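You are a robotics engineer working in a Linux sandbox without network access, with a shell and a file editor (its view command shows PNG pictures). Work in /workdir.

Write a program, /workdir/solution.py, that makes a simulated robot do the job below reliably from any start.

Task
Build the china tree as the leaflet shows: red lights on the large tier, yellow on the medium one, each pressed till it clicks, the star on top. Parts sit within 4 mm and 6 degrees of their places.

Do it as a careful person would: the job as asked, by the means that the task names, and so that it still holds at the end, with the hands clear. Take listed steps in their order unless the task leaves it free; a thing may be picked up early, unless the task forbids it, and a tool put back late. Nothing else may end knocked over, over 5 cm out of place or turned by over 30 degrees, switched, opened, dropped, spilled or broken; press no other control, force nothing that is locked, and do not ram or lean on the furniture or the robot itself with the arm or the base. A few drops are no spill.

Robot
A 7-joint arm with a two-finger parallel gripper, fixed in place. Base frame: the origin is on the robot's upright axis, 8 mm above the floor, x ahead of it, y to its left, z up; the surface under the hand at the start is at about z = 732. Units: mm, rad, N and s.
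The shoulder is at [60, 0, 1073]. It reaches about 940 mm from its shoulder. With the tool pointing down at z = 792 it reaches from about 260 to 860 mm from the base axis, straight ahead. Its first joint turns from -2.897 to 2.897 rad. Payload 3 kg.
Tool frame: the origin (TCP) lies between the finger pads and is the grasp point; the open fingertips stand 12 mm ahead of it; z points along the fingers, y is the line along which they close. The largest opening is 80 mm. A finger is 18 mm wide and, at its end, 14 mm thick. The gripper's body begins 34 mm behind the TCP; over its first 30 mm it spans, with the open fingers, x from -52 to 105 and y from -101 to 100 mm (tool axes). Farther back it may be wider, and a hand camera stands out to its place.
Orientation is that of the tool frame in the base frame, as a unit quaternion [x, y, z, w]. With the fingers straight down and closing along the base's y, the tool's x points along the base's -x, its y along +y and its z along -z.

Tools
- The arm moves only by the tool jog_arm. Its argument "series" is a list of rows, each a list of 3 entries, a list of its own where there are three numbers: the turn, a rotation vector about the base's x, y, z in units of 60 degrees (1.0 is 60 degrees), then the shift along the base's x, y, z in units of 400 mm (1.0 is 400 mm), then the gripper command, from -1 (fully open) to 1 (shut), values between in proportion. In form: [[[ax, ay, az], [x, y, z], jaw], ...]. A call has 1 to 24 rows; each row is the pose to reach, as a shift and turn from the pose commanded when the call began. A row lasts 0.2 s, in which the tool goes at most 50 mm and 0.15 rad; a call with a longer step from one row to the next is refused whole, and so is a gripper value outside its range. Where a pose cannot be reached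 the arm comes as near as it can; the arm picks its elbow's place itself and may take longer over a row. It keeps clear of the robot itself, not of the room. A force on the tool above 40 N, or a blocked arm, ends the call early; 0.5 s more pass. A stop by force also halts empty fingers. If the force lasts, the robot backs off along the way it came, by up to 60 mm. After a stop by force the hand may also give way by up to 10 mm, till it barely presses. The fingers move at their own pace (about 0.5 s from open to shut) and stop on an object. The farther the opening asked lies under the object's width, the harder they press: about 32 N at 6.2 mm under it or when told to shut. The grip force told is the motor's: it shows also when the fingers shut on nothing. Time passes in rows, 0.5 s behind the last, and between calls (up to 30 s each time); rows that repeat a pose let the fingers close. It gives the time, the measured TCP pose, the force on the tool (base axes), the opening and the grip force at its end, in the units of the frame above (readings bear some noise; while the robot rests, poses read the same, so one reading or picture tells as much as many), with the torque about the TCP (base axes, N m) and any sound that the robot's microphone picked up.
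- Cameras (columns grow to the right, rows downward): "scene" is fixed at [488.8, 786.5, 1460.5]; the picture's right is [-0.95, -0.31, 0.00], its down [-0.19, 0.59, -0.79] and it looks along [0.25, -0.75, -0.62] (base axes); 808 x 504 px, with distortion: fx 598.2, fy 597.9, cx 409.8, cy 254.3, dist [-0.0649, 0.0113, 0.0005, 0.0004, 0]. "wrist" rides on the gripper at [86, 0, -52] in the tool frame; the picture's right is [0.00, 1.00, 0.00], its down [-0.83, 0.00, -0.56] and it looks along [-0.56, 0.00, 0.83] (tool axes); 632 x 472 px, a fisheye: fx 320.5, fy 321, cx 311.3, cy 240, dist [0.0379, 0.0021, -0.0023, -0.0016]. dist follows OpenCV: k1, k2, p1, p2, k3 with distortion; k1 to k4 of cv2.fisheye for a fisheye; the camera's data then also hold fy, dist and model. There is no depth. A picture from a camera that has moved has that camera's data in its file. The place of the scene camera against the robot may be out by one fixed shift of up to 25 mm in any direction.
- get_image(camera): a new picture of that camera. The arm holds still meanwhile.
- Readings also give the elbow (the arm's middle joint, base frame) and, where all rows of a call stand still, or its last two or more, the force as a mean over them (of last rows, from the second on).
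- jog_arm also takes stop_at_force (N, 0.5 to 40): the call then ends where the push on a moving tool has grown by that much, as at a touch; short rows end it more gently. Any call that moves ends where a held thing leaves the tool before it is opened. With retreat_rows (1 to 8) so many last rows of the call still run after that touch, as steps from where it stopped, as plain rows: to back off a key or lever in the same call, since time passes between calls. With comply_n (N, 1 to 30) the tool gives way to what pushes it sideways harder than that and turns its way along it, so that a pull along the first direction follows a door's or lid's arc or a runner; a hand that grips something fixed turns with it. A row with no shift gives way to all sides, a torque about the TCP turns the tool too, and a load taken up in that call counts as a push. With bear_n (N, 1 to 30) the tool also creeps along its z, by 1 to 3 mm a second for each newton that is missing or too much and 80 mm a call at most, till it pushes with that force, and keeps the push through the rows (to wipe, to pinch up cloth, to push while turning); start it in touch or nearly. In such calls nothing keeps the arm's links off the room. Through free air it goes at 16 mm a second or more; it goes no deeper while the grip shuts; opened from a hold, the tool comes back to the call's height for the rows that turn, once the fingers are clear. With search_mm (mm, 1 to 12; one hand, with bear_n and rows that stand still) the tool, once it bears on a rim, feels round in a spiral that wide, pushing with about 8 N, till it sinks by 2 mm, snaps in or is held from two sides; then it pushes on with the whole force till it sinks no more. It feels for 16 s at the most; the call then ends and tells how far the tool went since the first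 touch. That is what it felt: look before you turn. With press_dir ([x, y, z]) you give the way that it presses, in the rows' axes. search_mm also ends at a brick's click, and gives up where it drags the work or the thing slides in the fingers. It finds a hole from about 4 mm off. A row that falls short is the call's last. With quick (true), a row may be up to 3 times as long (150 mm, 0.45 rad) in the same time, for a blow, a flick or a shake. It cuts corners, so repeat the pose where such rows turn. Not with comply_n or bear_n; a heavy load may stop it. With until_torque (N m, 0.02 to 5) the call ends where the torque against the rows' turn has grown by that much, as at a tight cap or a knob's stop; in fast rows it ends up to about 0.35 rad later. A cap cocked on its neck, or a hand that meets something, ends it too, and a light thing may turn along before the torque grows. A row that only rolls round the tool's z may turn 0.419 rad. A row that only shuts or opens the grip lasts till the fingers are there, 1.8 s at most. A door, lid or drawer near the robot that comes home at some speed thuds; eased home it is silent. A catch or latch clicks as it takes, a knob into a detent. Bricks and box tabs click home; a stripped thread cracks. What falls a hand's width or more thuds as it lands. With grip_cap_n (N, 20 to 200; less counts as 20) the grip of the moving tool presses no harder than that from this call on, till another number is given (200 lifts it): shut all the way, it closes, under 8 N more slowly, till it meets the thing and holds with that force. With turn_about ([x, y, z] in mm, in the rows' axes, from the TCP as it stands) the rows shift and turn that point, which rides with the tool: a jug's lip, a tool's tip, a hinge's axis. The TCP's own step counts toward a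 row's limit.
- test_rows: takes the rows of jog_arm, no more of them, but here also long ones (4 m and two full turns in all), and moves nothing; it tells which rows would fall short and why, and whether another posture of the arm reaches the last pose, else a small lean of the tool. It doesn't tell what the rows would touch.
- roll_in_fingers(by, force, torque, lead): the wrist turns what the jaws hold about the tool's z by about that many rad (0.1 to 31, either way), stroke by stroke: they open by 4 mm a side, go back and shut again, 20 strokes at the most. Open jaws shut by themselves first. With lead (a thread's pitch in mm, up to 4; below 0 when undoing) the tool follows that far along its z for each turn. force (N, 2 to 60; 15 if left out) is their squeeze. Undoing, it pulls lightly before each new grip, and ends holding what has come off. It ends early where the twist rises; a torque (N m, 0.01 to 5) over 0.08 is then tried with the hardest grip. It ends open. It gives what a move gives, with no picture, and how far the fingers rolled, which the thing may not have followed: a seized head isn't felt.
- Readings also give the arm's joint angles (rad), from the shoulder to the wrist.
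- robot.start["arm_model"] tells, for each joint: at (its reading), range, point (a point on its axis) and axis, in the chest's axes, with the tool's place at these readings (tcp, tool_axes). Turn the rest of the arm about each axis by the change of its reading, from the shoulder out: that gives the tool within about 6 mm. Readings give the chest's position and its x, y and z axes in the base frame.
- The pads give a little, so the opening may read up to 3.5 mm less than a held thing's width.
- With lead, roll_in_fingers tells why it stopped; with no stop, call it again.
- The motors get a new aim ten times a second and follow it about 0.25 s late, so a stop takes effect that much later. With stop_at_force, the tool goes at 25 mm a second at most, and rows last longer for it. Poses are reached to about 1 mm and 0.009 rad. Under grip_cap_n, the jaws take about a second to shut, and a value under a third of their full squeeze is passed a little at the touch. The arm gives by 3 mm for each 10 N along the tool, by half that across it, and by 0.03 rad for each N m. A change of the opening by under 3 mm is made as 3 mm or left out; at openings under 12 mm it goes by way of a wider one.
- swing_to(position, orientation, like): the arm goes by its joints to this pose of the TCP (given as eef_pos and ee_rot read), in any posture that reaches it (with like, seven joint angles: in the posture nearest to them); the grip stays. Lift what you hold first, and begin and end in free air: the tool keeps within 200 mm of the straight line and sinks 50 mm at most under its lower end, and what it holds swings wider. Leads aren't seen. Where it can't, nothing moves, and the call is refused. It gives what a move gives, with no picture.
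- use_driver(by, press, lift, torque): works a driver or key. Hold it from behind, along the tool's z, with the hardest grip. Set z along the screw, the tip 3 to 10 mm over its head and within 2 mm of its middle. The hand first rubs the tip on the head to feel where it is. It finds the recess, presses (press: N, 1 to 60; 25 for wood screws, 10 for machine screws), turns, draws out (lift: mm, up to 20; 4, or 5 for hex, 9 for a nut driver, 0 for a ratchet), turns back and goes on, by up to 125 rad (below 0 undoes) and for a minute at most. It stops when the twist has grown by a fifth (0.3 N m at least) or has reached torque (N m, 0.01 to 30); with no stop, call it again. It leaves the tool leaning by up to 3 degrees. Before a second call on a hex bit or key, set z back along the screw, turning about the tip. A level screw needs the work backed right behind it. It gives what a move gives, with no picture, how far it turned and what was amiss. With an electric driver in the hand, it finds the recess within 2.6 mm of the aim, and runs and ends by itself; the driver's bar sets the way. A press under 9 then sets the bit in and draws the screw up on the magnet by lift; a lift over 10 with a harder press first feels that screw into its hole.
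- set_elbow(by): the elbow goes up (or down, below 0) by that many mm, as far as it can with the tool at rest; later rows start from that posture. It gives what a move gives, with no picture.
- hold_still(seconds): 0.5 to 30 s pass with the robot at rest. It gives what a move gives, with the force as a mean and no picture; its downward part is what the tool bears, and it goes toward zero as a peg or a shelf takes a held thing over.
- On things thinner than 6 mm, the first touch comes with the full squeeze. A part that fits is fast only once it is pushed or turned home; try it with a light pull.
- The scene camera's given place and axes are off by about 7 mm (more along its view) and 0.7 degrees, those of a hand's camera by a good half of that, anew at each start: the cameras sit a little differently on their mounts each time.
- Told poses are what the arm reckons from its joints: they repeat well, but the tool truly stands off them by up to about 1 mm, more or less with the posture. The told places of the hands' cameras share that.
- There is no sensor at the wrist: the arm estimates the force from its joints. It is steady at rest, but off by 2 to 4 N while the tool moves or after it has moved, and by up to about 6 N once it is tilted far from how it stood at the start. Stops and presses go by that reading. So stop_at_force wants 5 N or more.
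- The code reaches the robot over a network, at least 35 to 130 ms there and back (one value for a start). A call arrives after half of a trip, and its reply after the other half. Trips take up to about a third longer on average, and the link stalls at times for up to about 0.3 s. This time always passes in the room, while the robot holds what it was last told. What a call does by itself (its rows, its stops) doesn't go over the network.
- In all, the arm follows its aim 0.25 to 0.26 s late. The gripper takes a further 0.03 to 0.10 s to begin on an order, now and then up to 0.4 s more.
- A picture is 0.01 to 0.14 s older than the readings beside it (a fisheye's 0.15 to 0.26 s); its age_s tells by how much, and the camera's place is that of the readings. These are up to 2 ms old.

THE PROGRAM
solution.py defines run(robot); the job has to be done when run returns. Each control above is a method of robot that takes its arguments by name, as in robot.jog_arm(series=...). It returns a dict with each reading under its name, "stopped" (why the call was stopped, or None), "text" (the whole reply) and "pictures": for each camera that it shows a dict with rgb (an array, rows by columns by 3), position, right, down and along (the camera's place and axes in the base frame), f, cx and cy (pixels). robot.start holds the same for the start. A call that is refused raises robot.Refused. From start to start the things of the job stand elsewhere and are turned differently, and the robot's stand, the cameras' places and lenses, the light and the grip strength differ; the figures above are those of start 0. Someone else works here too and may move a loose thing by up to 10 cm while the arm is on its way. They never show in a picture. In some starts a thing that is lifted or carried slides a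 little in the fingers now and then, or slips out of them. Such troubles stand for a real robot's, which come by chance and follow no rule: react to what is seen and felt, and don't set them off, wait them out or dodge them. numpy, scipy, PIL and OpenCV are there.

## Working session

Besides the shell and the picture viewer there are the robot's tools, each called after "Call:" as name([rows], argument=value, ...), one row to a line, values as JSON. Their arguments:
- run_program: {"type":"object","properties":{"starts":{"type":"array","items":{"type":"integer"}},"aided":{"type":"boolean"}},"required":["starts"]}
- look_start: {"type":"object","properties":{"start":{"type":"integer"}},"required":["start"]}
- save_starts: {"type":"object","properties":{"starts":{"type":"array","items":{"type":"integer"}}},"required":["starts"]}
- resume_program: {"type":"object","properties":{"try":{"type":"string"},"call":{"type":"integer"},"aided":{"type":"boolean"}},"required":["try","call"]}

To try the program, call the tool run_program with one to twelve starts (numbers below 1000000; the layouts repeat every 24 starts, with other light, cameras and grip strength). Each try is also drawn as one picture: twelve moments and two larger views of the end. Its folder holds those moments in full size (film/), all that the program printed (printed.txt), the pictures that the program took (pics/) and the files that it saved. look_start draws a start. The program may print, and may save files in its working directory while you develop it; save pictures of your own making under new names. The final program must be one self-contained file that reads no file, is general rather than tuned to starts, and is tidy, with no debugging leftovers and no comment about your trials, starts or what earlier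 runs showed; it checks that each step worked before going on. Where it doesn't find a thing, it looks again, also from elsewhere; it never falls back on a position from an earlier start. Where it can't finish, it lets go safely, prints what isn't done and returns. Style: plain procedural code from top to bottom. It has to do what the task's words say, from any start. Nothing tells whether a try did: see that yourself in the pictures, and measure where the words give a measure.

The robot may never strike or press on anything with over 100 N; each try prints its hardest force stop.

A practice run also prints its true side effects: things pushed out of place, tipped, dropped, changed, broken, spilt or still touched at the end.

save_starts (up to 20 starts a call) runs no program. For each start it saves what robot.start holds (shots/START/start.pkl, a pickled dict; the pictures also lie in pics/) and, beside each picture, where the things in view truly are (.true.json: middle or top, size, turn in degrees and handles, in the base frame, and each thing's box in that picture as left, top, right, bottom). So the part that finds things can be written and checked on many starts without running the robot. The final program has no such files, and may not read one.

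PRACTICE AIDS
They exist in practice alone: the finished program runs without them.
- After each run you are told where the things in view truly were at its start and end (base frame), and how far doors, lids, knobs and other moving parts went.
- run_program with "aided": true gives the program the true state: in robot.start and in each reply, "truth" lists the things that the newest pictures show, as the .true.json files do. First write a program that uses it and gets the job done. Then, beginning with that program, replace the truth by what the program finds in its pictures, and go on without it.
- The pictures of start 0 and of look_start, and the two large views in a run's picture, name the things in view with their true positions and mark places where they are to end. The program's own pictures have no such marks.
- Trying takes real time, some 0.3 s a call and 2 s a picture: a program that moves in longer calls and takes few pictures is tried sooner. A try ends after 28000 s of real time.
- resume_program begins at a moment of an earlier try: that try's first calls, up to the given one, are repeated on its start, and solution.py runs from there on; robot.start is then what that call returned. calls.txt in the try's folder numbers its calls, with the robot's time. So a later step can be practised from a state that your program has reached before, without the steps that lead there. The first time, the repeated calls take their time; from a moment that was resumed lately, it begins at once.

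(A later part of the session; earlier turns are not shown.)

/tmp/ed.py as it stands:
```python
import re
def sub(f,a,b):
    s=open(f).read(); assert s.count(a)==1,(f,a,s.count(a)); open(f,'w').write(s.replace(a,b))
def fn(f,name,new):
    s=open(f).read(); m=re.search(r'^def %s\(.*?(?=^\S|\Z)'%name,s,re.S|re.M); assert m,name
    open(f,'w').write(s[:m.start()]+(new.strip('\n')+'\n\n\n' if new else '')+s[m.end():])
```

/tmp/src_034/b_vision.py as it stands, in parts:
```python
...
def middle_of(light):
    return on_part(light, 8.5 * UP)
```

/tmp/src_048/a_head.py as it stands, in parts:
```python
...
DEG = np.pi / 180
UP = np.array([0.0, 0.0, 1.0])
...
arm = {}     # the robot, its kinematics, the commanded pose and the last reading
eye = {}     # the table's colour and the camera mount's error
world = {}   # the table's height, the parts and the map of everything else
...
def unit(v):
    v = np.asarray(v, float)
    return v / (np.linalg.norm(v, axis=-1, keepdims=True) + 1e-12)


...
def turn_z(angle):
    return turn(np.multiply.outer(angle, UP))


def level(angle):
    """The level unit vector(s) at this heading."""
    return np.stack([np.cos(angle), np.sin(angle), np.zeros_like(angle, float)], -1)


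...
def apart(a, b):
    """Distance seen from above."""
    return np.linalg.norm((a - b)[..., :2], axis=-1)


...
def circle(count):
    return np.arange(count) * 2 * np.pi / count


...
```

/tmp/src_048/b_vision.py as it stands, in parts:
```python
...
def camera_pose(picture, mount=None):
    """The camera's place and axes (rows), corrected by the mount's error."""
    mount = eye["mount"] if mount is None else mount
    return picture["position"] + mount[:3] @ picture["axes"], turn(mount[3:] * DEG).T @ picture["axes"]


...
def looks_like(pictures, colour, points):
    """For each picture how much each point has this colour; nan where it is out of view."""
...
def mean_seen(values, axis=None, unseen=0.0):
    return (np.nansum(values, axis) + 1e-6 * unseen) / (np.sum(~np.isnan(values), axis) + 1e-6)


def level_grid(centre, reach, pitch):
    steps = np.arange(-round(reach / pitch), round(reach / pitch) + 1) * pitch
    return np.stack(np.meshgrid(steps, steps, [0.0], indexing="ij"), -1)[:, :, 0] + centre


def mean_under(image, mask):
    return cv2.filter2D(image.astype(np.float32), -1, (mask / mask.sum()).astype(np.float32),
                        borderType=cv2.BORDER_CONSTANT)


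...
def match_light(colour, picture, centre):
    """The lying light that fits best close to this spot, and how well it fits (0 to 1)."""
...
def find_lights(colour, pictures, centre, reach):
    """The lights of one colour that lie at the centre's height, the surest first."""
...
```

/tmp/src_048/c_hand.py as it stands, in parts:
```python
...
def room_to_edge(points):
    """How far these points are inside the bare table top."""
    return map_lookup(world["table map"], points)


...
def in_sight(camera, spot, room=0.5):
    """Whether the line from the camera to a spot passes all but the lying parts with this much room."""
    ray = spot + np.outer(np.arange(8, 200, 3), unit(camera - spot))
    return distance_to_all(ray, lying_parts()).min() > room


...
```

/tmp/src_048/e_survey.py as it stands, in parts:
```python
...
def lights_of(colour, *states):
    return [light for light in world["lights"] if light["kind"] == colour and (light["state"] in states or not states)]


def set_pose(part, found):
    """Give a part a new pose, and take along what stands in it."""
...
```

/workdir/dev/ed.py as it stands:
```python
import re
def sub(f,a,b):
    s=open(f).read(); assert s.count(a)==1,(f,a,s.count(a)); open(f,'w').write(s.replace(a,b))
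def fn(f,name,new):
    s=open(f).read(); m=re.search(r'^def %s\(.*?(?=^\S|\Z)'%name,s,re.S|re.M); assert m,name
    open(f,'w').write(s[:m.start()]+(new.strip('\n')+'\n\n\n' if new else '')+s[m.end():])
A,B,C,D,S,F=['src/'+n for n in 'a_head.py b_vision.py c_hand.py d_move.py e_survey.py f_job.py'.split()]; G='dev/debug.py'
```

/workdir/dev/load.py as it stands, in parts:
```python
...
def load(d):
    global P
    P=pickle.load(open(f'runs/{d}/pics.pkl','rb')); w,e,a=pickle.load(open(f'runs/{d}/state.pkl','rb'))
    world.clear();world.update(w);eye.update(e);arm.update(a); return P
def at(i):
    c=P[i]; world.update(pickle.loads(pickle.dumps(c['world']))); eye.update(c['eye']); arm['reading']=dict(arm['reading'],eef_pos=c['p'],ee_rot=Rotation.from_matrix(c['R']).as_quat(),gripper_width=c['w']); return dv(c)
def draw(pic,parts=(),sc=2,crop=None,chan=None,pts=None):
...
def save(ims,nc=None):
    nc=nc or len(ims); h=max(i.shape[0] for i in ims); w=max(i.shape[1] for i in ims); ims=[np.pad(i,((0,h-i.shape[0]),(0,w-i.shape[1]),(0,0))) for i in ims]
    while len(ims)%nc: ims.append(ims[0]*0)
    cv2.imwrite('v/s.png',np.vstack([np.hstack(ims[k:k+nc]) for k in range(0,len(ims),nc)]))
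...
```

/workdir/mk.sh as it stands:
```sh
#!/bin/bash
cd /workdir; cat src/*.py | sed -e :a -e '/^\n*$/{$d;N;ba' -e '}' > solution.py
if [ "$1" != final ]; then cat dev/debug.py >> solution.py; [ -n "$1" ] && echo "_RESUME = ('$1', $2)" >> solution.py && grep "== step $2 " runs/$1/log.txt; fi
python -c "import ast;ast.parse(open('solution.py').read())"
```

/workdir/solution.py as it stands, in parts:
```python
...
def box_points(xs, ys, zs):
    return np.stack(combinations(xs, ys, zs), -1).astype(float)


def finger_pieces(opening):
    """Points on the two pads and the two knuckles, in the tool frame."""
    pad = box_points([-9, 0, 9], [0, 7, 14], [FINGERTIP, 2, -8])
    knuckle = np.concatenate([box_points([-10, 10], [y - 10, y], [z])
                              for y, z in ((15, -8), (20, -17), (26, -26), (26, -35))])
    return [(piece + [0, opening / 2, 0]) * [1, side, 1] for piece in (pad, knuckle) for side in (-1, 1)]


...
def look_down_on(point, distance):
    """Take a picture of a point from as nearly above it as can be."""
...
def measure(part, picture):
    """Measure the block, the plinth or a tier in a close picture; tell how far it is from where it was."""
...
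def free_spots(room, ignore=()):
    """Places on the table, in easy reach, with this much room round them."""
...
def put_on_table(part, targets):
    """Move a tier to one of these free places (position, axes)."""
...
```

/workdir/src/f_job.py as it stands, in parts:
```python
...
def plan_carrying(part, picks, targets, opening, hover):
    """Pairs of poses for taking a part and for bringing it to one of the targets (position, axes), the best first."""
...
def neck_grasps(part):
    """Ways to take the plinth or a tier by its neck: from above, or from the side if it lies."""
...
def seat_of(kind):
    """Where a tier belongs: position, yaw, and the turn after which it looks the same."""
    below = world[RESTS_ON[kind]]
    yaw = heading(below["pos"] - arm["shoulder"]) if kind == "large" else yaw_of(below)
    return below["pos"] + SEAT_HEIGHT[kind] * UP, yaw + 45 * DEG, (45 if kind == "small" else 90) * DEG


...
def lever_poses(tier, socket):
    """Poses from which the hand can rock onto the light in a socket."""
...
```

```bash
cd /workdir && ./chk 054 4 | cut -c1-140; ./lg 054_start73 230 330 | cut -c1-150
```

```text
== 054_start1019 snaps 8 presses 8 seats 3
 62 !! start_in_socket red@[607. 42.9 755.3]/-52.0/90.0 large@[434.1 434.7 749.4]/139.3/0.0 NoRoom('no room or reach to reach a so
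== 054_start169 snaps 8 presses 8 seats 3
== 054_start44 snaps 8 presses 8 seats 4
 103 ~~ in hand jog_arm red tr [-1.4 -0.3 1.3] -31.0 91 11.0
 563 !! travel  Trouble('the small part slipped out of the fingers')
== 054_start49 snaps 8 presses 8 seats 4
 45 ~~ moved jog_arm large [551.0, 210.0, 1019.0] [ 0. 0. -174.] 0.0 1 tcp [555.4, 215.0, 889.5] 52.8
 47 ~~ moved jog_arm large [552.0, 210.0, 794.0] [ -1. 0. -11.] 0.0 0 tcp [555.7, 215.3, 827.1] 52.8
 87 ~~ in hand swing_to red tr [-46.9 -1.2 115. ] 9.0 90 0.0
 88 !! travel  Trouble('the red part slipped out of the fingers')
== 054_start58 snaps 8 presses 8 seats 3
 287 ~~ moved jog_arm red tr [274.0, 608.0, 820.0] [-1. 0. -7.] -1.0 1 tcp [296.2, 616.8, 848.3] 38.8
 300 ~~ moved jog_arm red tr [388.0, 554.0, 820.0] [ 0. -1. -7.] 0.0 3 tcp [380.0, 576.4, 848.3] 38.1
== 054_start60 snaps 8 presses 7 seats 3
 187 ~~ in hand swing_to red tr [-0.8 -0.5 1.6] 70.0 1 10.8
 237 ~~ in hand jog_arm red tr [ 1.7 -0.3 1.4] 2.0 1 10.8
 312 ~~ in hand jog_arm large [-0.6 -0.9 2.9] -1.0 0 52.9
== 054_start61 snaps 8 presses 8 seats 3
 280 !! move_aside yellow@[259.2 784.4 749.5]/-68.0/90.0 Trouble('a yellow light cannot be taken')
 365 ~~ in hand jog_arm large [ 1. -0.1 5.8] -130.0 0 52.9
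== 054_start62 snaps 8 presses 8 seats 3
 439 ~~ moved jog_arm yellow [625.0, 21.0, 740.0] [ 85. -33. 0.] 267.0 90 tcp [625.9, 23.2, 780.5] 24.1
== 054_start63 snaps 8 presses 8 seats 3
 327 ~~ in hand jog_arm medium [-46.2 -0.2 73.4] 157.0 0 0.0
 328 !! travel  Trouble('the medium part slipped out of the fingers')
 425 !! grasp yellow@[423.8 380.1 737.1]/-80.0/90.0 [424.1 374.7 746.1] 24 12.40 Trouble('the hand was held up (stopped in row 1: 
== 054_start64 snaps 8 presses 8 seats 3
== 054_start71 snaps 8 presses 8 seats 4
 43 ~~ in hand jog_arm large [-0.1 0.1 29.2] -22.0 0 54.0
 45 !! travel  Trouble('the large part slipped out of the fingers')
 410 ~~ in hand swing_to yellow [-1.1 0.5 2. ] -177.0 48 10.8
== 054_start73 snaps 2 presses 2 seats 6
 59 ~~ in hand swing_to red tr [ 1.5 -1.7 0. ] 81.0 1 10.8
 78 !! approach red@[184.4 564.5 738.2]/-168.0/90.0  Trouble('a red light is not where it was')
 102 !! approach red@[184.4 564.5 738.2]/-168.0/90.0  Trouble('a red light is not where it was')
 132 ~~ in hand swing_to red tr [ 1.9 -0.2 0.4] -128.0 1 10.8
 233 feel_down 745.90 3 -> -0.00 
 235 place_plinth 
 240 measure plinth@[267.3 813.3 732. ]/0.0/0.0 -> 1.52 q1.00 true[-0.3 -0.3 -0.5] y-33.0 t0
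 243 measure plinth@[267.4 813. 732. ]/0.0/0.0 -> 0.36 q0.94 true[-0.4 0. -0.5] y-33.0 t0
 245 feel_down 808.37 0 -> 0.13 
 246 grasp plinth@[267.4 813. 732. ]/0.0/0.0 [267.4 813. 808.4] 40 20 -> True 
 249 feel_down 808.60 3 9 -> 0.10 
 250 is_seated large -> False 
 250 seat_tier large@[536.8 190.1 731.2]/-157.5/0.3
 254 measure plinth@[257.7 772.8 732.1]/-0.2/0.1 -> 0.45 q1.00 true[-0.6 0.3 -0.6] y-37.0 t0
 257 measure large@[536.8 189.7 731.1]/-158.2/0.2 -> 0.97 q0.90 true[-0.8 0.1 -0.1] y67.0 t0
 259 feel_down 804.83 0 -> 0.17 
 260 grasp large@[536.8 189.7 731.1]/-158.2/0.2 [537.1 189.8 804.8] 73 53 -> True 
 265 fit large@[256.4 772.9 837.3]/-150.1/0.1 q0.93 true[-0.4 -0. -0.3] y75.0 t0 
 267 feel_down 839.43 12 9 2.00 -> -0.33 
 267 peck [258.6 772.8 839.4] 53.00 -> None 
 272 measure large@[258.2 774. 765.6]/-149.6/0.2 -> 0.28 q0.93 true[-0.2 -1.1 -0.6] y75.0 t0
 272 is_seated large -> True 
 272 press_home red@[181.1 729.1 789.9]/8.0/0.2 large@[258.2 774. 765.6]/-149.6/0.2
 275 measure large@[258.3 774.3 765.5]/-149.6/0.1 -> 0.30 q0.86 true[-0.3 -1.2 -0.5] y75.0 t0
 276 tip_offset red@[181.2 729.2 789.4]/8.0/0.3 -> [ 0.5 -0.5 0. ] 
 278 feel_down 836.55 4 -> 0.95 
 279 * None [204.2, 742.8, 836.6] [-0.4, -0.7, 13.0] 38.9 lar804/0 red804/0
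 280 * snap [202.1, 741.9, 832.5] [-1.2, -4.5, 21.0] 38.9 lar805/1 red798/1
 282 press_home red@[303.4 697.3 789.4]/7.9/0.3 large@[258.3 774.3 765.5]/-149.6/0.1
 288 measure large@[258.5 773.7 765.9]/-149.6/0.0 -> 0.62 q0.89 true[-0.5 -0.7 -0.9] y75.0 t0
 289 tip_offset red@[303.6 696.8 789.8]/7.9/0.3 -> [-1.5 -0.5 0. ] 
 291 feel_down 836.94 4 -> 0.46 
 293 * snap [291.9, 718.2, 832.3] [0.9, -2.4, 18.4] 39.4 lar805/1 red798/1
 295 inspect large@[258.5 773.7 765.9]/-149.6/0.0
 300 measure large@[258.3 773.9 765.7]/-149.8/0.2 -> 0.34 q0.91 true[-0.3 -1. -0.7] y75.0 t0
 300 is_seated large -> True 
 300 seat_tier large@[258.3 773.9 765.7]/-149.8/0.2
 300 !! seat_tier large@[258.3 773.9 765.7]/-149.8/0.2 NoRoom('no room or reach to move the large part')
 300 survey 
 318 inspect large@[258.3 773.9 765.7]/-149.8/0.2
 321 measure large@[258.6 774.1 765.4]/-149.8/0.3 -> 0.33 q0.89 true[-0.5 -1.2 -0.4] y75.0 t0
 321 find_loose_lights <6> -> [] 
 321 is_seated large -> True 
 321 inspect large@[258.6 774.1 765.4]/-149.8/0.3
 324 measure large@[258.6 774.1 765.4]/-149.8/0.2 -> 0.05 q0.90 true[-0.5 -1.1 -0.4] y75.0 t0
 324 is_seated large -> True 
 324 seat_tier large@[258.6 774.1 765.4]/-149.8/0.2
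 324 !! seat_tier large@[258.6 774.1 765.4]/-149.8/0.2 NoRoom('no room or reach to move the large part')
 324 survey 
```

```bash
cd /workdir && cat > /tmp/t73.py <<'E'
exec(open('/workdir/dev/load.py').read())
load('054_start73')
pl,L,M,S=(world[k] for k in ('plinth','large','medium','small'))
out=unit((pl['pos']-arm['shoulder'])*[1,1,0]); sh=arm['shoulder']*[1,1,0]+world['table']*UP
m0=dict(M)
for d in (715,730,745,755,765,775,785,795,810):
    pl['pos']=sh+d*out; set_pose(M,m0)
    p,y,_=seat_of('large'); set_pose(L,{'pos':p,'axes':turn_z(y)})
    r=[d,'L',[len(lever_poses(L,s)) for s in range(4)],[len(plan_carrying(L,neck_grasps(L),[(p,turn_z(y+a*DEG))],73,70)) for a in (45,90,180,-90)]]
    p,y,_=seat_of('medium'); set_pose(M,{'pos':p,'axes':turn_z(y)})
    r+=['M',[len(lever_poses(M,s)) for s in range(4)],[len(plan_carrying(M,neck_grasps(M),[(p,turn_z(y+a*DEG))],59,70)) for a in (90,180,-90)]]
    print(*r)
E
python /tmp/t73.py; ./lg 054_start63 410 430 | cut -c1-170; ./lg 054_start61 240 282 | cut -c1-150; ./lg 054_start1019 36 64 | cut -c1-150;  ./lg 054_start73 70 104 | cut -c1-150
```

```text
715 L [2, 2, 2, 1] [16, 16, 16, 16] M [2, 2, 2, 2] [16, 16, 16]
730 L [0, 2, 2, 0] [16, 16, 16, 16] M [2, 2, 2, 2] [16, 16, 16]
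745 L [0, 2, 2, 0] [16, 16, 16, 16] M [2, 2, 2, 2] [16, 16, 16]
755 L [0, 2, 2, 0] [16, 16, 16, 16] M [2, 2, 2, 2] [16, 16, 16]
765 L [0, 2, 2, 0] [15, 15, 15, 16] M [2, 2, 2, 2] [15, 15, 16]
775 L [0, 2, 2, 0] [15, 15, 11, 13] M [2, 2, 2, 0] [15, 8, 11]
785 L [0, 2, 2, 0] [16, 16, 1, 10] M [2, 2, 2, 0] [14, 0, 7]
795 L [0, 2, 2, 0] [15, 15, 0, 6] M [2, 2, 2, 0] [14, 0, 5]
810 L [0, 1, 2, 0] [15, 10, 0, 1] M [0, 0, 0, 0] [8, 0, 1]
 412 push -0.2/2 0.3/3 1.6/5 3.1/6 3.9/8 3.8/2 
 413 stem_showing yellow@[265.2 406.4 761.1]/-178.9/0.4 -> 6.50 q0.81 true[ 0.7 -0.4 -0.6] y-71.0 t2
 415 take_lying yellow@[424.5 378.6 737.1]/-80.0/90.0
 415 move_aside yellow@[424.5 378.6 737.1]/-80.0/90.0
 421 approach yellow@[423.8 380.1 737.1]/-80.0/90.0 -> True q0.81 true[-0.2 -0.7 -0.1] y-82.0 t90
 423 feel_down 746.14 3 -> -0.24 
 425 * None stopped in row 1: the force on [424.1, 374.7, 747.3] [-1.4, 1.4, -1.0] 11.1 yel737/90
 425 !! grasp yellow@[423.8 380.1 737.1]/-80.0/90.0 [424.1 374.7 746.1] 24 12.40 Trouble('the hand was held up (stopped in row 1: the force on the tool passed its limit a
 425 survey 
 242 approach yellow@[259.9 783.6 749.5]/-68.0/90.0 -> True q0.99 true[-0.1 -0.8 -0.5] y-70.0 t90
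 245 feel_down 757.20 3 -> 4.00 
 246 grasp yellow@[259.9 783.6 749.5]/-68.0/90.0 [262.8 776.6 757.2] 24 12.40 -> False 
 250 approach yellow@[259.9 783.6 749.5]/-68.0/90.0 -> True q0.99 true[-0.1 -0.8 -0.5] y-70.0 t90
 253 feel_down 757.20 3 -> 3.60 
 254 grasp yellow@[259.9 783.6 749.5]/-68.0/90.0 [262.8 776.6 757.2] 24 12.40 -> False 
 258 approach yellow@[259.9 783.6 749.5]/-68.0/90.0 -> True q0.99 true[-0.1 -0.8 -0.5] y-70.0 t90
 262 feel_down 757.20 3 -> 3.50 
 263 grasp yellow@[259.9 783.6 749.5]/-68.0/90.0 [262.8 776.6 757.2] 24 12.40 -> False 
 267 approach yellow@[259.9 783.6 749.5]/-68.0/90.0 -> True q0.99 true[-0.1 -0.8 -0.5] y-70.0 t90
 271 feel_down 757.20 3 -> 2.80 
 272 grasp yellow@[259.9 783.6 749.5]/-68.0/90.0 [262.8 776.6 757.2] 24 12.40 -> False 
 276 approach yellow@[259.9 783.6 749.5]/-68.0/90.0 -> True q0.99 true[-0.1 -0.8 -0.5] y-70.0 t90
 279 feel_down 757.20 3 -> 2.80 
 280 grasp yellow@[259.9 783.6 749.5]/-68.0/90.0 [262.8 776.6 757.2] 24 12.40 -> False 
 280 !! move_aside yellow@[259.2 784.4 749.5]/-68.0/90.0 Trouble('a yellow light cannot be taken')
 280 survey 
 36 measure block@[504.4 -18.8 750.8]/-88.3/0.0 -> 5.32 q1.00 true[ 2.6 0.8 -1.8] y-88.0 t0
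 36 find_loose_lights <6> -> [] 
 36 == step 2 the large tier with the red lights
 36 bring_to_hand large@[631.1 517.7 749.4]/85.0/0.0
 39 measure large@[637.3 514. 748.8]/84.9/0.0 -> 7.32 q0.96 true[-0.3 0. 0.2] y-50.0 t0
 41 feel_down 821.85 0 -> -0.35 
 42 grasp large@[637.3 514. 748.8]/84.9/0.0 [637.3 514. 821.8] 73 53 -> True 
 46 feel_down 822.05 4 9 -> -0.85 
 48 take_lying red@[605.9 42.6 755.6]/-52.0/90.0
 53 approach red@[606.6 42.6 755.6]/-52.0/90.0 -> True q0.96 true[ 0.1 0. -0.6] y-51.0 t90
 55 feel_down 764.20 3 -> -0.30 
 57 grasp red@[606.6 42.6 755.6]/-52.0/90.0 [614.6 32.4 764.2] 22 12.40 -> True 
 57 start_in_socket red@[607. 42.9 755.3]/-52.0/90.0 large@[434.1 434.7 749.4]/139.3/0.0
 62 measure large@[452.1 514.7 749.4]/136.6/0.0 -> 84.19 q0.82 true[-0.1 0.3 -0.4] y1.0 t0
 62 !! start_in_socket red@[607. 42.9 755.3]/-52.0/90.0 large@[434.1 434.7 749.4]/139.3/0.0 NoRoom('no room or reach to reach a socket')
 62 lay_down red@[491.8 502.2 874.4]/-85.8/0.4
 70 push 0.4/-2 0.9/-1 2.9/2 4.2/5 4.2/2 
 71 stem_showing red@[505.3 273.1 761.8]/-8.5/0.1 -> 6.00 q0.95 true[-0.3 -0. -0.3] y81.0 t0
 73 take_lying red@[184.4 564.5 738.2]/-168.0/90.0
 78 !! approach red@[184.4 564.5 738.2]/-168.0/90.0 pose[171.7 561.8 746.8] q[ 1.6 0.5 -0.1 2.1 -1.3 0.8 -0.7] c2.1 Trouble('a red light is not where 
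 78 survey 
 96 inspect large@[539.5 190.8 732. ]/-158.2/0.0
 99 measure large@[539.1 190.8 731.3]/-157.8/0.3 -> 0.75 q0.94 true[-1.3 -0.9 -0.3] y67.0 t0
 99 find_loose_lights <6> -> [] 
 99 take_lying red@[184.4 564.5 738.2]/-168.0/90.0
 102 !! approach red@[184.4 564.5 738.2]/-168.0/90.0 pose[171.7 561.8 746.8] q[ 1.6 0.5 -0.1 2.1 -1.3 0.8 -0.7] c1.6 Trouble('a red light is not where
 102 survey 
```

```bash
cd /workdir && cat > /tmp/t73.py <<'E'
exec(open('/workdir/dev/load.py').read())
load('054_start73')
ims=[]
for tag in ('c78','c102'):
    i=[k for k,c in enumerate(P) if c['tag']==tag][0]; pic=at(i)
    l=min(lights_of('red'),key=lambda l:apart(l['pos'],np.array([184,564,0])))
    print([middle_of(n) for n in find_lights('red',[pic],middle_of(l),140)], [middle_of(o) for o in lights_of('red')])
    ims.append(draw(pic,sc=1,pts=middle_of(l)[None]+30*level(circle(20))))
load('054_start61')
i=[k for k,c in enumerate(P) if c['tag']=='c250'][0]; pic=at(i); ims.append(draw(pic,sc=1))
print([(t['name'][:8],t['centre']) for t in P[i]['truth']])
i=[k for k,c in enumerate(P) if c['tag']=='c276'][0]; pic=at(i); ims.append(draw(pic,sc=1))
print([(t['name'][:8],t['centre']) for t in P[i]['truth']], world['plinth']['pos'],P[i]['R'])
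save(ims,2)
E
python /tmp/t73.py; grep -n "def find_lights" -A48 src/b_vision.py
```

```text
[] [array([329.08, 441.22, 738.2 ]), array([506.45, 273.75, 764.5 ]), array([176.08, 562.72, 738.2 ]), array([281.83, 405.22, 738.2 ])]
[] [array([505.54, 273.55, 763.86]), array([329.08, 441.97, 738.2 ]), array([176.08, 562.72, 738.2 ]), array([281.08, 404.47, 738.2 ])]
[('china tr', [284.0, 651.0, 787.0]), ('large tr', [50.0, 518.0, 782.0]), ('medium t', [598.0, 575.0, 780.0]), ('small tr', [727.0, 439.0, 785.0]), ('tree sta', [503.0, 346.0, 784.0]), ('red tree', [-39.0, 514.0, 781.0]), ('red tree', [140.0, 521.0, 781.0]), ('red tree', [47.0, 606.0, 782.0]), ('red tree', [54.0, 428.0, 781.0]), ('yellow t', [263.0, 775.0, 749.0]), ('yellow t', [494.0, 664.0, 749.0]), ('yellow t', [238.0, 492.0, 749.0]), ('yellow t', [293.0, 543.0, 749.0]), ('china tr', [278.0, 1037.0, 876.0]), ('drilled ', [441.0, 400.0, 753.0])]
[('china tr', [284.0, 651.0, 787.0]), ('large tr', [50.0, 518.0, 782.0]), ('medium t', [598.0, 575.0, 780.0]), ('small tr', [727.0, 439.0, 785.0]), ('tree sta', [503.0, 346.0, 784.0]), ('red tree', [-39.0, 514.0, 781.0]), ('red tree', [140.0, 521.0, 781.0]), ('red tree', [47.0, 606.0, 782.0]), ('red tree', [54.0, 428.0, 781.0]), ('yellow t', [263.0, 775.0, 749.0]), ('yellow t', [494.0, 664.0, 749.0]), ('yellow t', [238.0, 492.0, 749.0]), ('yellow t', [293.0, 543.0, 749.0]), ('china tr', [278.0, 1037.0, 876.0]), ('drilled ', [441.0, 400.0, 753.0])] [347.6 635.  743.3] [[ 0.36 -0.93 -0.08]
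 [-0.91 -0.37  0.19]
 [-0.2   0.   -0.98]]
253:def find_lights(colour, pictures, centre, reach):
254-    """The lights of one colour that lie at the centre's height, the surest first."""
255-    grid = level_grid(centre, reach, 3)
256-    fill = mean_seen(looks_like(pictures, colour, grid), 0)
257-    radius = np.linalg.norm(level_grid(0, 30, 3), axis=-1)
258-    score = mean_under(fill, radius < 9) - 2 * mean_under(fill, (radius > 22) & (radius < 30))
259-    peaks = (score == ndimage.maximum_filter(score, 7)) & (score > 0.15) & (room_to_edge(grid) > 5)
260-    found = []
261-    for spot in grid[peaks][np.argsort(-score[peaks])][:10]:
262-        views = [picture for picture in pictures
263-                 if looks_like([picture], colour, spot + 3 * level(circle(6))).mean() > 0.3
264-                 and not np.isnan(looks_like([picture], colour, spot + 20 * level(circle(8))).sum())
265-                 and in_sight(camera_pose(picture)[0], spot)]
266-        if views:
267-            light, quality = match_light(colour, min(views, key=lambda p: apart(p["position"], spot)), spot)
268-            if quality > 0.7 and all(apart(middle_of(light), middle_of(other)) > 9 for other in found):
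269-                found.append(light)
270-    return found
271-
272-
273-def single_out(kind, picture):
274-    """Mark the colour of a tier or the star as the sought one, and hide the other parts of that colour."""
275-    clear = picture["clear"].copy()
276-    for other in lights_of("yellow") if kind == "star" else [world[tier] for tier in RIM_RADIUS if tier != kind]:
277-        radii, heights = np.array(PROFILE.get(other["kind"], ([8, 6], [-3, 30])))[..., None, None]
278-        blank_out(clear, project(picture, on_part(other, (radii + 4) * level(circle(16)) + heights * UP)))
279-    return dict(picture, clear=clear, sought=picture["star" if kind == "star" else "green"])
280-
281-
282-def spot_fallen(kind, pictures):
283-    """Roughly find a fallen tier or star: the spot that shows its colour in the most pictures."""
284-    pictures = [single_out(kind, picture) for picture in pictures]
285-    grid = level_grid(world["centre"], 700, 5)
286-    likely = ramp(room_to_edge(grid), 10, 50) * (apart(grid, arm["shoulder"]) < 900)
287-    best_score, best = 0.3, world[RESTS_ON[kind]]["pos"] + (SEAT_HEIGHT[kind] + MIDDLE) * UP
288-    for height in range(5, 200, 10):
289-        seen = looks_like(pictures, "sought", grid + height * UP)
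290-        fill = np.nansum(seen, 0) / (np.sum(~np.isnan(seen), 0) + 1.5)
291-        score = likely * ndimage.uniform_filter(fill, round(RIM_RADIUS.get(kind, 16) / 4))
292-        if height > 60:
293-            score *= apart(grid, world["plinth"]["pos"]) < 120
294-        if score.max() > best_score:
295-            best_score, best = score.max(), grid.reshape(-1, 3)[score.argmax()] + height * UP
296-    return best
297-
298-
299-def marks(kind):
300-    """Points of a tier or the star, from its middle, and the way that those on the border of its colour face."""
301-    if kind == "star":
```

View /workdir/v/s.png

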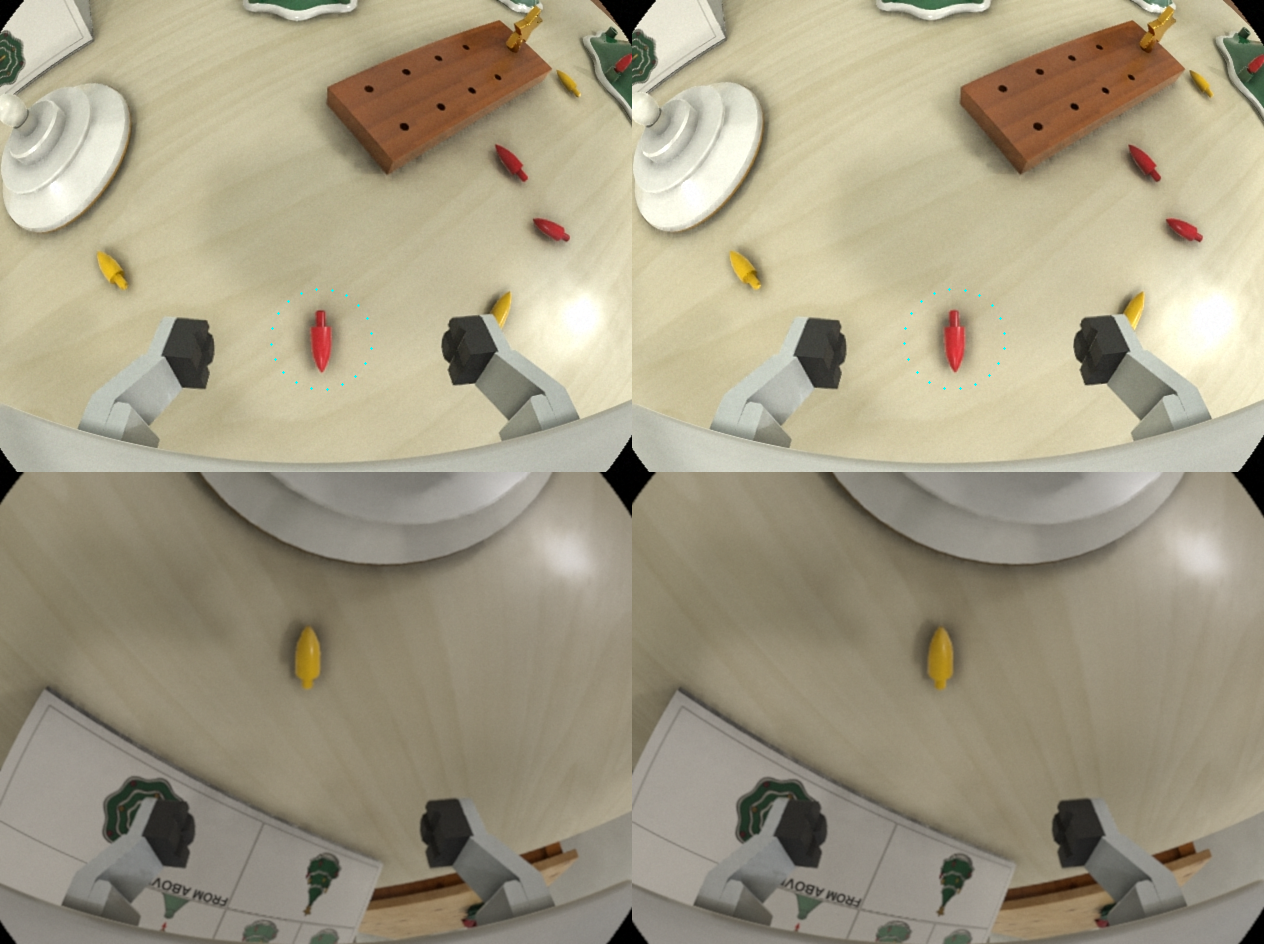

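```bash
cd /workdir && cat > /tmp/t73.py <<'E'
exec(open('/workdir/dev/load.py').read())
load('054_start73')
ims=[]
for tag in ('c78',):
    i=[k for k,c in enumerate(P) if c['tag']==tag][0]; pic=at(i)
    for l in lights_of('red','loose'):
        spot=middle_of(l)
        print(spot,room_to_edge(spot),in_sight(camera_pose(pic)[0],spot),looks_like([pic],'red',spot+3*level(circle(6))).mean(), match_light('red',pic,spot)[1])
    ims+=[draw(pic,sc=1,chan='red'),draw(pic,sc=1,chan='teak')]
    print(pic['rgb'][340,321],pic['rgb'][100,450],pic['rgb'][250,300],{k:v for k,v in eye.items()})
save(ims,2)
E
python /tmp/t73.py; sed -n 1,95p src/b_vision.py; grep -n "def match_light" -A32 src/b_vision.py
```

```text
[329.08 441.22 738.2 ] 196.97715603592206 True 1.0 0.974423
[176.08 562.72 738.2 ] 219.3171219946131 True 1.0 0.98936534
[281.83 405.22 738.2 ] 143.17821063276352 True 1.0 0.9670783
[198  49  50] [130  81  52] [179 173 139] {'mount': array([-7.12,  3.26, -0.12, -0.39,  0.05,  0.  ]), 'wood': array([ 0.04, -0.19], dtype=float32)}
# ---------------------------------------------------------------- pictures

def camera_pose(picture, mount=None):
    """The camera's place and axes (rows), corrected by the mount's error."""
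    mount = eye["mount"] if mount is None else mount
    return picture["position"] + mount[:3] @ picture["axes"], turn(mount[3:] * DEG).T @ picture["axes"]


def project(picture, points, mount=None):
    place, axes = camera_pose(picture, mount)
    seen = (points - place) @ axes.T
    radius = np.hypot(seen[..., 0], seen[..., 1]) + 1e-9
    angle = np.minimum(np.arctan2(radius, seen[..., 2]), 1.4)
    scale = angle * np.polyval([*picture["dist"][3::-1], 1], angle ** 2) / radius
    return seen[..., :2] * scale[..., None] * [picture["f"], picture["fy"]] + [picture["cx"], picture["cy"]]


def sample(image, pixels):
    return ndimage.map_coordinates(image, [pixels[..., 1], pixels[..., 0]], order=1, output=np.float32)


def ramp(value, low, high):
    return np.clip((value - low) / (high - low), 0, 1)


def blank_out(mask, pixels):
    cv2.fillConvexPoly(mask, cv2.convexHull(pixels.reshape(-1, 2).astype(np.int32)), 0)


def develop(raw):
    """Add to a picture how much each pixel looks like each material, and where the hand hides the view."""
    picture = dict(raw, position=np.array(raw["position"], float))
    picture["axes"] = Rotation.from_matrix([raw["right"], raw["down"], raw["along"]]).as_matrix()
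    position, axes, opening = raw["hand"]
    clear = np.zeros(raw["rgb"].shape[:2], np.uint8)
    cv2.circle(clear, (int(raw["cx"]), int(raw["cy"])), int(1.07 * raw["f"]), 1, -1)
    for piece in finger_pieces(opening) + [box_points([20], np.linspace(-100, 100, 9), [-35, -70])]:
        blank_out(clear, project(picture, piece @ axes.T + position))
    margin = 9 if eye["mount"].any() else 41
    picture["clear"] = cv2.erode(clear, np.ones((margin, margin), np.uint8))

    logs = np.log(cv2.GaussianBlur(raw["rgb"].astype(np.float32), (0, 0), 0.8) + 4)
    chroma = logs[..., ::2] - logs[..., 1:2]
    if "wood" not in eye:
        eye["wood"] = np.median(chroma[picture["clear"] > 0], axis=0)
    warm, blue = np.moveaxis(chroma - eye["wood"], -1, 0)
    soft_warm, soft_blue = cv2.blur(warm, (3, 3)), cv2.blur(blue, (3, 3))
    picture["dark"] = -raw["rgb"][..., 0].astype(np.float32) / 100
    picture["shade"] = -logs[..., 1]
    picture["green"] = ramp(-warm, 0.08, 0.18) * ramp(blue, 0.3, 0.2)
    picture["red"] = ramp(warm + 0.8 * np.minimum(blue, 0.1), 0.25, 0.7)
    picture["yellow"] = picture["star"] = ramp(-blue - 0.7 * abs(warm), 0.08, 0.4)
    picture["teak"] = ramp(warm, 0.1, 0.22)
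    picture["white"] = ramp(soft_blue, 0.02, 0.1) * ramp(abs(soft_warm + 0.04), 0.12, 0.07)
    picture["wood"] = ramp(abs(soft_warm), 0.09, 0.05) * ramp(abs(soft_blue + 0.03), 0.105, 0.075)
    return picture


def looks_like(pictures, colour, points):
    """For each picture how much each point has this colour; nan where it is out of view."""
    values = []
    for picture in pictures:
        pixels = project(picture, points)
        values.append(np.where(sample(picture["clear"], pixels) > 0.99, sample(picture[colour], pixels), np.nan))
    return np.array(values)


def mean_seen(values, axis=None, unseen=0.0):
    return (np.nansum(values, axis) + 1e-6 * unseen) / (np.sum(~np.isnan(values), axis) + 1e-6)


def level_grid(centre, reach, pitch):
    steps = np.arange(-round(reach / pitch), round(reach / pitch) + 1) * pitch
    return np.stack(np.meshgrid(steps, steps, [0.0], indexing="ij"), -1)[:, :, 0] + centre


def mean_under(image, mask):
    return cv2.filter2D(image.astype(np.float32), -1, (mask / mask.sum()).astype(np.float32),
                        borderType=cv2.BORDER_CONSTANT)


# ---------------------------------------------------------------- measuring by edges

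def outlines(part, viewpoint):
    """The colour that fills a part's outlines, the outlines (closed curves) and which points face the camera."""
    kind = part["kind"]
    if kind == "block":
        curves = on_part(part, BLOCK_HOLES[:, None] + 3.2 * level(circle(16)))
        return "dark", curves, np.ones(curves.shape[:2], bool)
    if kind == "plinth":
        curves = on_part(part, 73 * level(circle(120)) + 8.5 * UP)[None]
        return "white", curves, np.ones(curves.shape[:2], bool)
    view = (viewpoint - part["pos"]) @ part["axes"]
    points = rim(kind, 160)
    slope = np.sum((view - points)[:, :2] * unit(points[:, :2]), 1) / (view[2] - RIM_HEIGHT)
233:def match_light(colour, picture, centre):
234-    """The lying light that fits best close to this spot, and how well it fits (0 to 1)."""
235-    grid = level_grid(centre, 36, 0.75)
236-    image = mean_seen(looks_like([picture], colour, grid), 0).astype(np.float32)
237-    offsets = level_grid(0, 24, 0.75)
238-    view = camera_pose(picture)[0] - centre
239-    rays = offsets + np.linspace(-5.6, 5.6, 9).reshape(-1, 1, 1, 1) * view / view[2]
240-    best_score, best = 0.0, None
241-    for yaw in circle(90):
242-        along, across, height = np.moveaxis(rays @ turn_z(yaw), -1, 0)
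243-        radius = np.interp(along + 8.5, *LIGHT_SHAPE.T, left=-1, right=-1)
244-        template = ramp(np.max(radius - np.hypot(across, height), 0), -0.7, 0.7).astype(np.float32)
245-        nearby = cv2.matchTemplate(image ** 2, cv2.dilate(template, np.ones((11, 11))), cv2.TM_CCORR)
246-        score = 2 * cv2.matchTemplate(image, template, cv2.TM_CCORR) / (nearby + np.sum(template ** 2))
247-        if score.max() > best_score:
248-            i, j = np.add(np.unravel_index(score.argmax(), score.shape), len(offsets) // 2)
249-            best_score, best = score.max(), new_part(colour, grid[i, j] - 8.5 * level(yaw), turn_z(yaw) @ LYING)
250-    return best, best_score
251-
252-
253-def find_lights(colour, pictures, centre, reach):
254-    """The lights of one colour that lie at the centre's height, the surest first."""
255-    grid = level_grid(centre, reach, 3)
256-    fill = mean_seen(looks_like(pictures, colour, grid), 0)
257-    radius = np.linalg.norm(level_grid(0, 30, 3), axis=-1)
258-    score = mean_under(fill, radius < 9) - 2 * mean_under(fill, (radius > 22) & (radius < 30))
259-    peaks = (score == ndimage.maximum_filter(score, 7)) & (score > 0.15) & (room_to_edge(grid) > 5)
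260-    found = []
261-    for spot in grid[peaks][np.argsort(-score[peaks])][:10]:
262-        views = [picture for picture in pictures
263-                 if looks_like([picture], colour, spot + 3 * level(circle(6))).mean() > 0.3
264-                 and not np.isnan(looks_like([picture], colour, spot + 20 * level(circle(8))).sum())
265-                 and in_sight(camera_pose(picture)[0], spot)]
```

View /workdir/v/s.png

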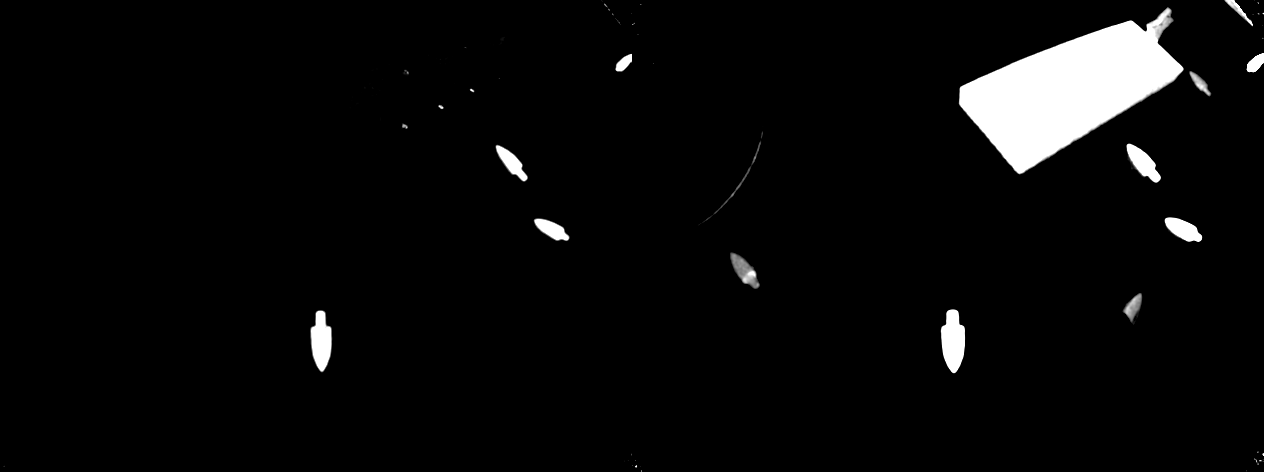

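```bash
cd /workdir && cat > /tmp/t73.py <<'E'
exec(open('/workdir/dev/load.py').read())
load('054_start73')
i=[k for k,c in enumerate(P) if c['tag']=='c78'][0]; pic=at(i)
c=np.array([176.08,562.72,738.2])
grid = level_grid(c, 140, 3)
fill = mean_seen(looks_like([pic], 'red', grid), 0)
radius = np.linalg.norm(level_grid(0, 30, 3), axis=-1)
score = mean_under(fill, radius < 9) - 2 * mean_under(fill, (radius > 22) & (radius < 30))
peaks = (score == ndimage.maximum_filter(score, 7)) & (score > 0.15)
print(grid[peaks],score[peaks]); s=grid[peaks][0]
print(looks_like([pic],'red',s+20*level(circle(8))))
save([draw(pic,sc=1,chan='clear',pts=s+20*level(circle(8)))])
E
python /tmp/t73.py
```

```text
[[173.08 562.72 738.2 ]] [0.82]
[[ 0.  0.  0.  0. nan  0.  0.  0.]]
```

View /workdir/v/s.png

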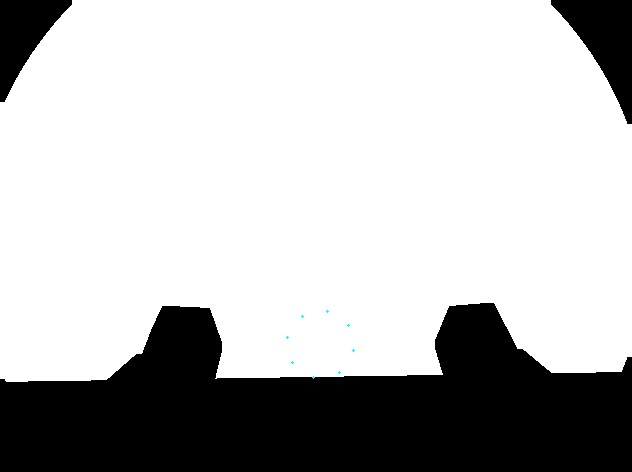

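```bash
cd /workdir && cat > /tmp/e.py <<'E'
exec(open('dev/ed.py').read())
sub(B,'''    for piece in finger_pieces(opening) + [box_points([20], np.linspace(-100, 100, 9), [-35, -70])]:
''','''    for piece in finger_pieces(opening) + [box_points([20], np.linspace(0, end, 5), [-35, -70]) for end in (-100, 100)]:
''')
E
python /tmp/e.py; python /tmp/t73.py; ./mk.sh; cat >> solution.py <<'E'
def add_tier(kind):
    if kind == 'large':
        plinth = world['plinth']
        measure(plinth, look_down_on(plinth["pos"], 230))
        spots = free_spots(90, [plinth]); spots = spots[np.argsort(abs(apart(spots, plinth['pos']) - 130))[:3]]
        print('from', plinth['pos'], spots)
        put_on_table(plinth, [(s, plinth['axes']) for s in spots])
def fit_star(): pass
E
```

```text
[[173.08 562.72 738.2 ]] [0.82]
[[0. 0. 0. 0. 0. 0. 0. 0.]]
```

Call:
run_program(starts=[2,73], aided=true)

```text
start 2: the program ran to its end; ended at 194 s after 139 calls; force stops 0; side effects: none; picture: runs/055_start2/film.png
truly, at the start (base frame, mm): china tree plinth middle [244.0, 488.0, 778.0], turned 122.0 degrees; large tree tier middle [150.0, 767.0, 773.0], turned -132.0 degrees; medium tree tier middle [625.0, 656.0, 771.0], turned 137.0 degrees; small tree tier middle [762.0, 350.0, 776.0], turned -72.0 degrees; tree star middle [557.0, 295.0, 775.0], turned -48.0 degrees; red tree light middle [263.0, 284.0, 741.0], turned -73.0 degrees; red tree light middle [313.0, 314.0, 741.0], turned 28.0 degrees; red tree light middle [605.0, 506.0, 741.0], turned 117.0 degrees; red tree light middle [402.0, 538.0, 741.0], turned -47.0 degrees; yellow tree light middle [457.0, 551.0, 741.0], turned 55.0 degrees; yellow tree light middle [614.0, 374.0, 741.0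], turned -31.0 degrees; yellow tree light middle [397.0, 328.0, 741.0], turned 89.0 degrees; yellow tree light middle [467.0, 279.0, 741.0], turned -66.0 degrees
truly, at the end (base frame, mm): china tree plinth middle [244.0, 488.0, 778.0], turned 122.0 degrees; large tree tier middle [150.0, 767.0, 773.0], turned -132.0 degrees; medium tree tier middle [625.0, 656.0, 771.0], turned 137.0 degrees; small tree tier middle [762.0, 350.0, 776.0], turned -72.0 degrees; tree star middle [557.0, 295.0, 775.0], turned -48.0 degrees; red tree light middle [263.0, 284.0, 741.0], turned -73.0 degrees; red tree light middle [313.0, 314.0, 741.0], turned 28.0 degrees; red tree light middle [605.0, 506.0, 741.0], turned 117.0 degrees; red tree light middle [402.0, 538.0, 741.0], turned -47.0 degrees; yellow tree light middle [457.0, 551.0, 741.0], turned 55.0 degrees; yellow tree light middle [614.0, 374.0, 741.0], turned -31.0 degrees; yellow tree light middle [397.0, 328.0, 741.0], turned 89.0 degrees; yellow tree light middle [467.0, 279.0, 741.0], turned -66.0 degrees; drilled teak block middle [503.0, 357.0, 744.0], turned -48.0 degrees
from [243.5 487.4 734.6] [[133.5 418.4 734.6]
 [183.5 368.4 734.6]
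 [158.5 393.4 734.6]]
the large tier with the red lights: the plinth part is not where it was
from [243.7 486.9 734.6] [[133.5 418.4 734.6]
 [183.5 368.4 734.6]
 [158.5 393.4 734.6]]
the large tier with the red lights: the plinth part is not where it was
from [243.8 486.9 734.6] [[133.5 418.4 734.6]
 [183.5 368.4 734.6]
 [158.5 393.4 734.6]]
the large tier with the red lights: the plinth part is not where it was
from [243.8 487.  734.6] [[133.5 418.4 734.6]
 [183.5 368.4 734.6]
 [158.5 393.4 734.6]]
the large tier with the red lights: the plinth part is not where it was
from [243.7 486.9 734.6] [[133.5 418.4 734.6]
 [183.5 368.4 734.6]
 [158.5 393.4 734.6]]
the large tier with the red lights: the plinth part is not where it was
Not done: the large tier with the red lights, the medium tier with the yellow lights, the small tier, the star

start 73: the program ran to its end; ended at 81 s after 52 calls; force stops 0; side effects: none; picture: runs/055_start73/film.png
truly, at the start (base frame, mm): china tree plinth middle [331.0, 741.0, 775.0], turned -33.0 degrees; large tree tier middle [106.0, 904.0, 770.0], turned -88.0 degrees; medium tree tier middle [518.0, 652.0, 768.0], turned -36.0 degrees; small tree tier middle [619.0, 394.0, 773.0], turned 84.0 degrees; tree star middle [456.0, 431.0, 772.0], turned -44.0 degrees; red tree light middle [174.0, 562.0, 738.0], turned -167.0 degrees; red tree light middle [262.0, 552.0, 738.0], turned 135.0 degrees; red tree light middle [280.0, 405.0, 738.0], turned 78.0 degrees; red tree light middle [328.0, 441.0, 738.0], turned 48.0 degrees; yellow tree light middle [209.0, 450.0, 738.0], turned -24.0 degrees; yellow tree light middle [185.0, 712.0, 738.0], turned 61.0 degrees; yellow tree light middle [592.0,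 558.0, 738.0], turned -126.0 degrees; yellow tree light middle [458.0, 352.0, 738.0], turned 42.0 degrees; drilled teak block middle [397.0, 489.0, 741.0], turned -44.0 degrees
truly, at the end (base frame, mm): china tree plinth middle [290.0, 666.0, 775.0], turned -33.0 degrees; large tree tier middle [106.0, 904.0, 770.0], turned -88.0 degrees; medium tree tier middle [518.0, 652.0, 768.0], turned -36.0 degrees; small tree tier middle [619.0, 394.0, 773.0], turned 84.0 degrees; tree star middle [456.0, 431.0, 772.0], turned -44.0 degrees; red tree light middle [174.0, 562.0, 738.0], turned -167.0 degrees; red tree light middle [262.0, 552.0, 738.0], turned 135.0 degrees; red tree light middle [280.0, 405.0, 738.0], turned 78.0 degrees; red tree light middle [328.0, 441.0, 738.0], turned 48.0 degrees; yellow tree light middle [209.0, 450.0, 738.0], turned -24.0 degrees; yellow tree light middle [185.0, 712.0, 738.0], turned 61.0 degrees; yellow tree light middle [592.0, 558.0, 738.0], turned -126.0 degrees; yellow tree light middle [458.0, 352.0, 738.0], turned 42.0 degrees; drilled teak block middle [397.0, 489.0, 741.0], turned -44.0 degrees
from [331.2 740.5 732.1] [[289.3 665.2 732.1]
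 [ 89.3 665.2 732.1]
 [ 89.3 640.2 732.1]]
The tree is built.
```

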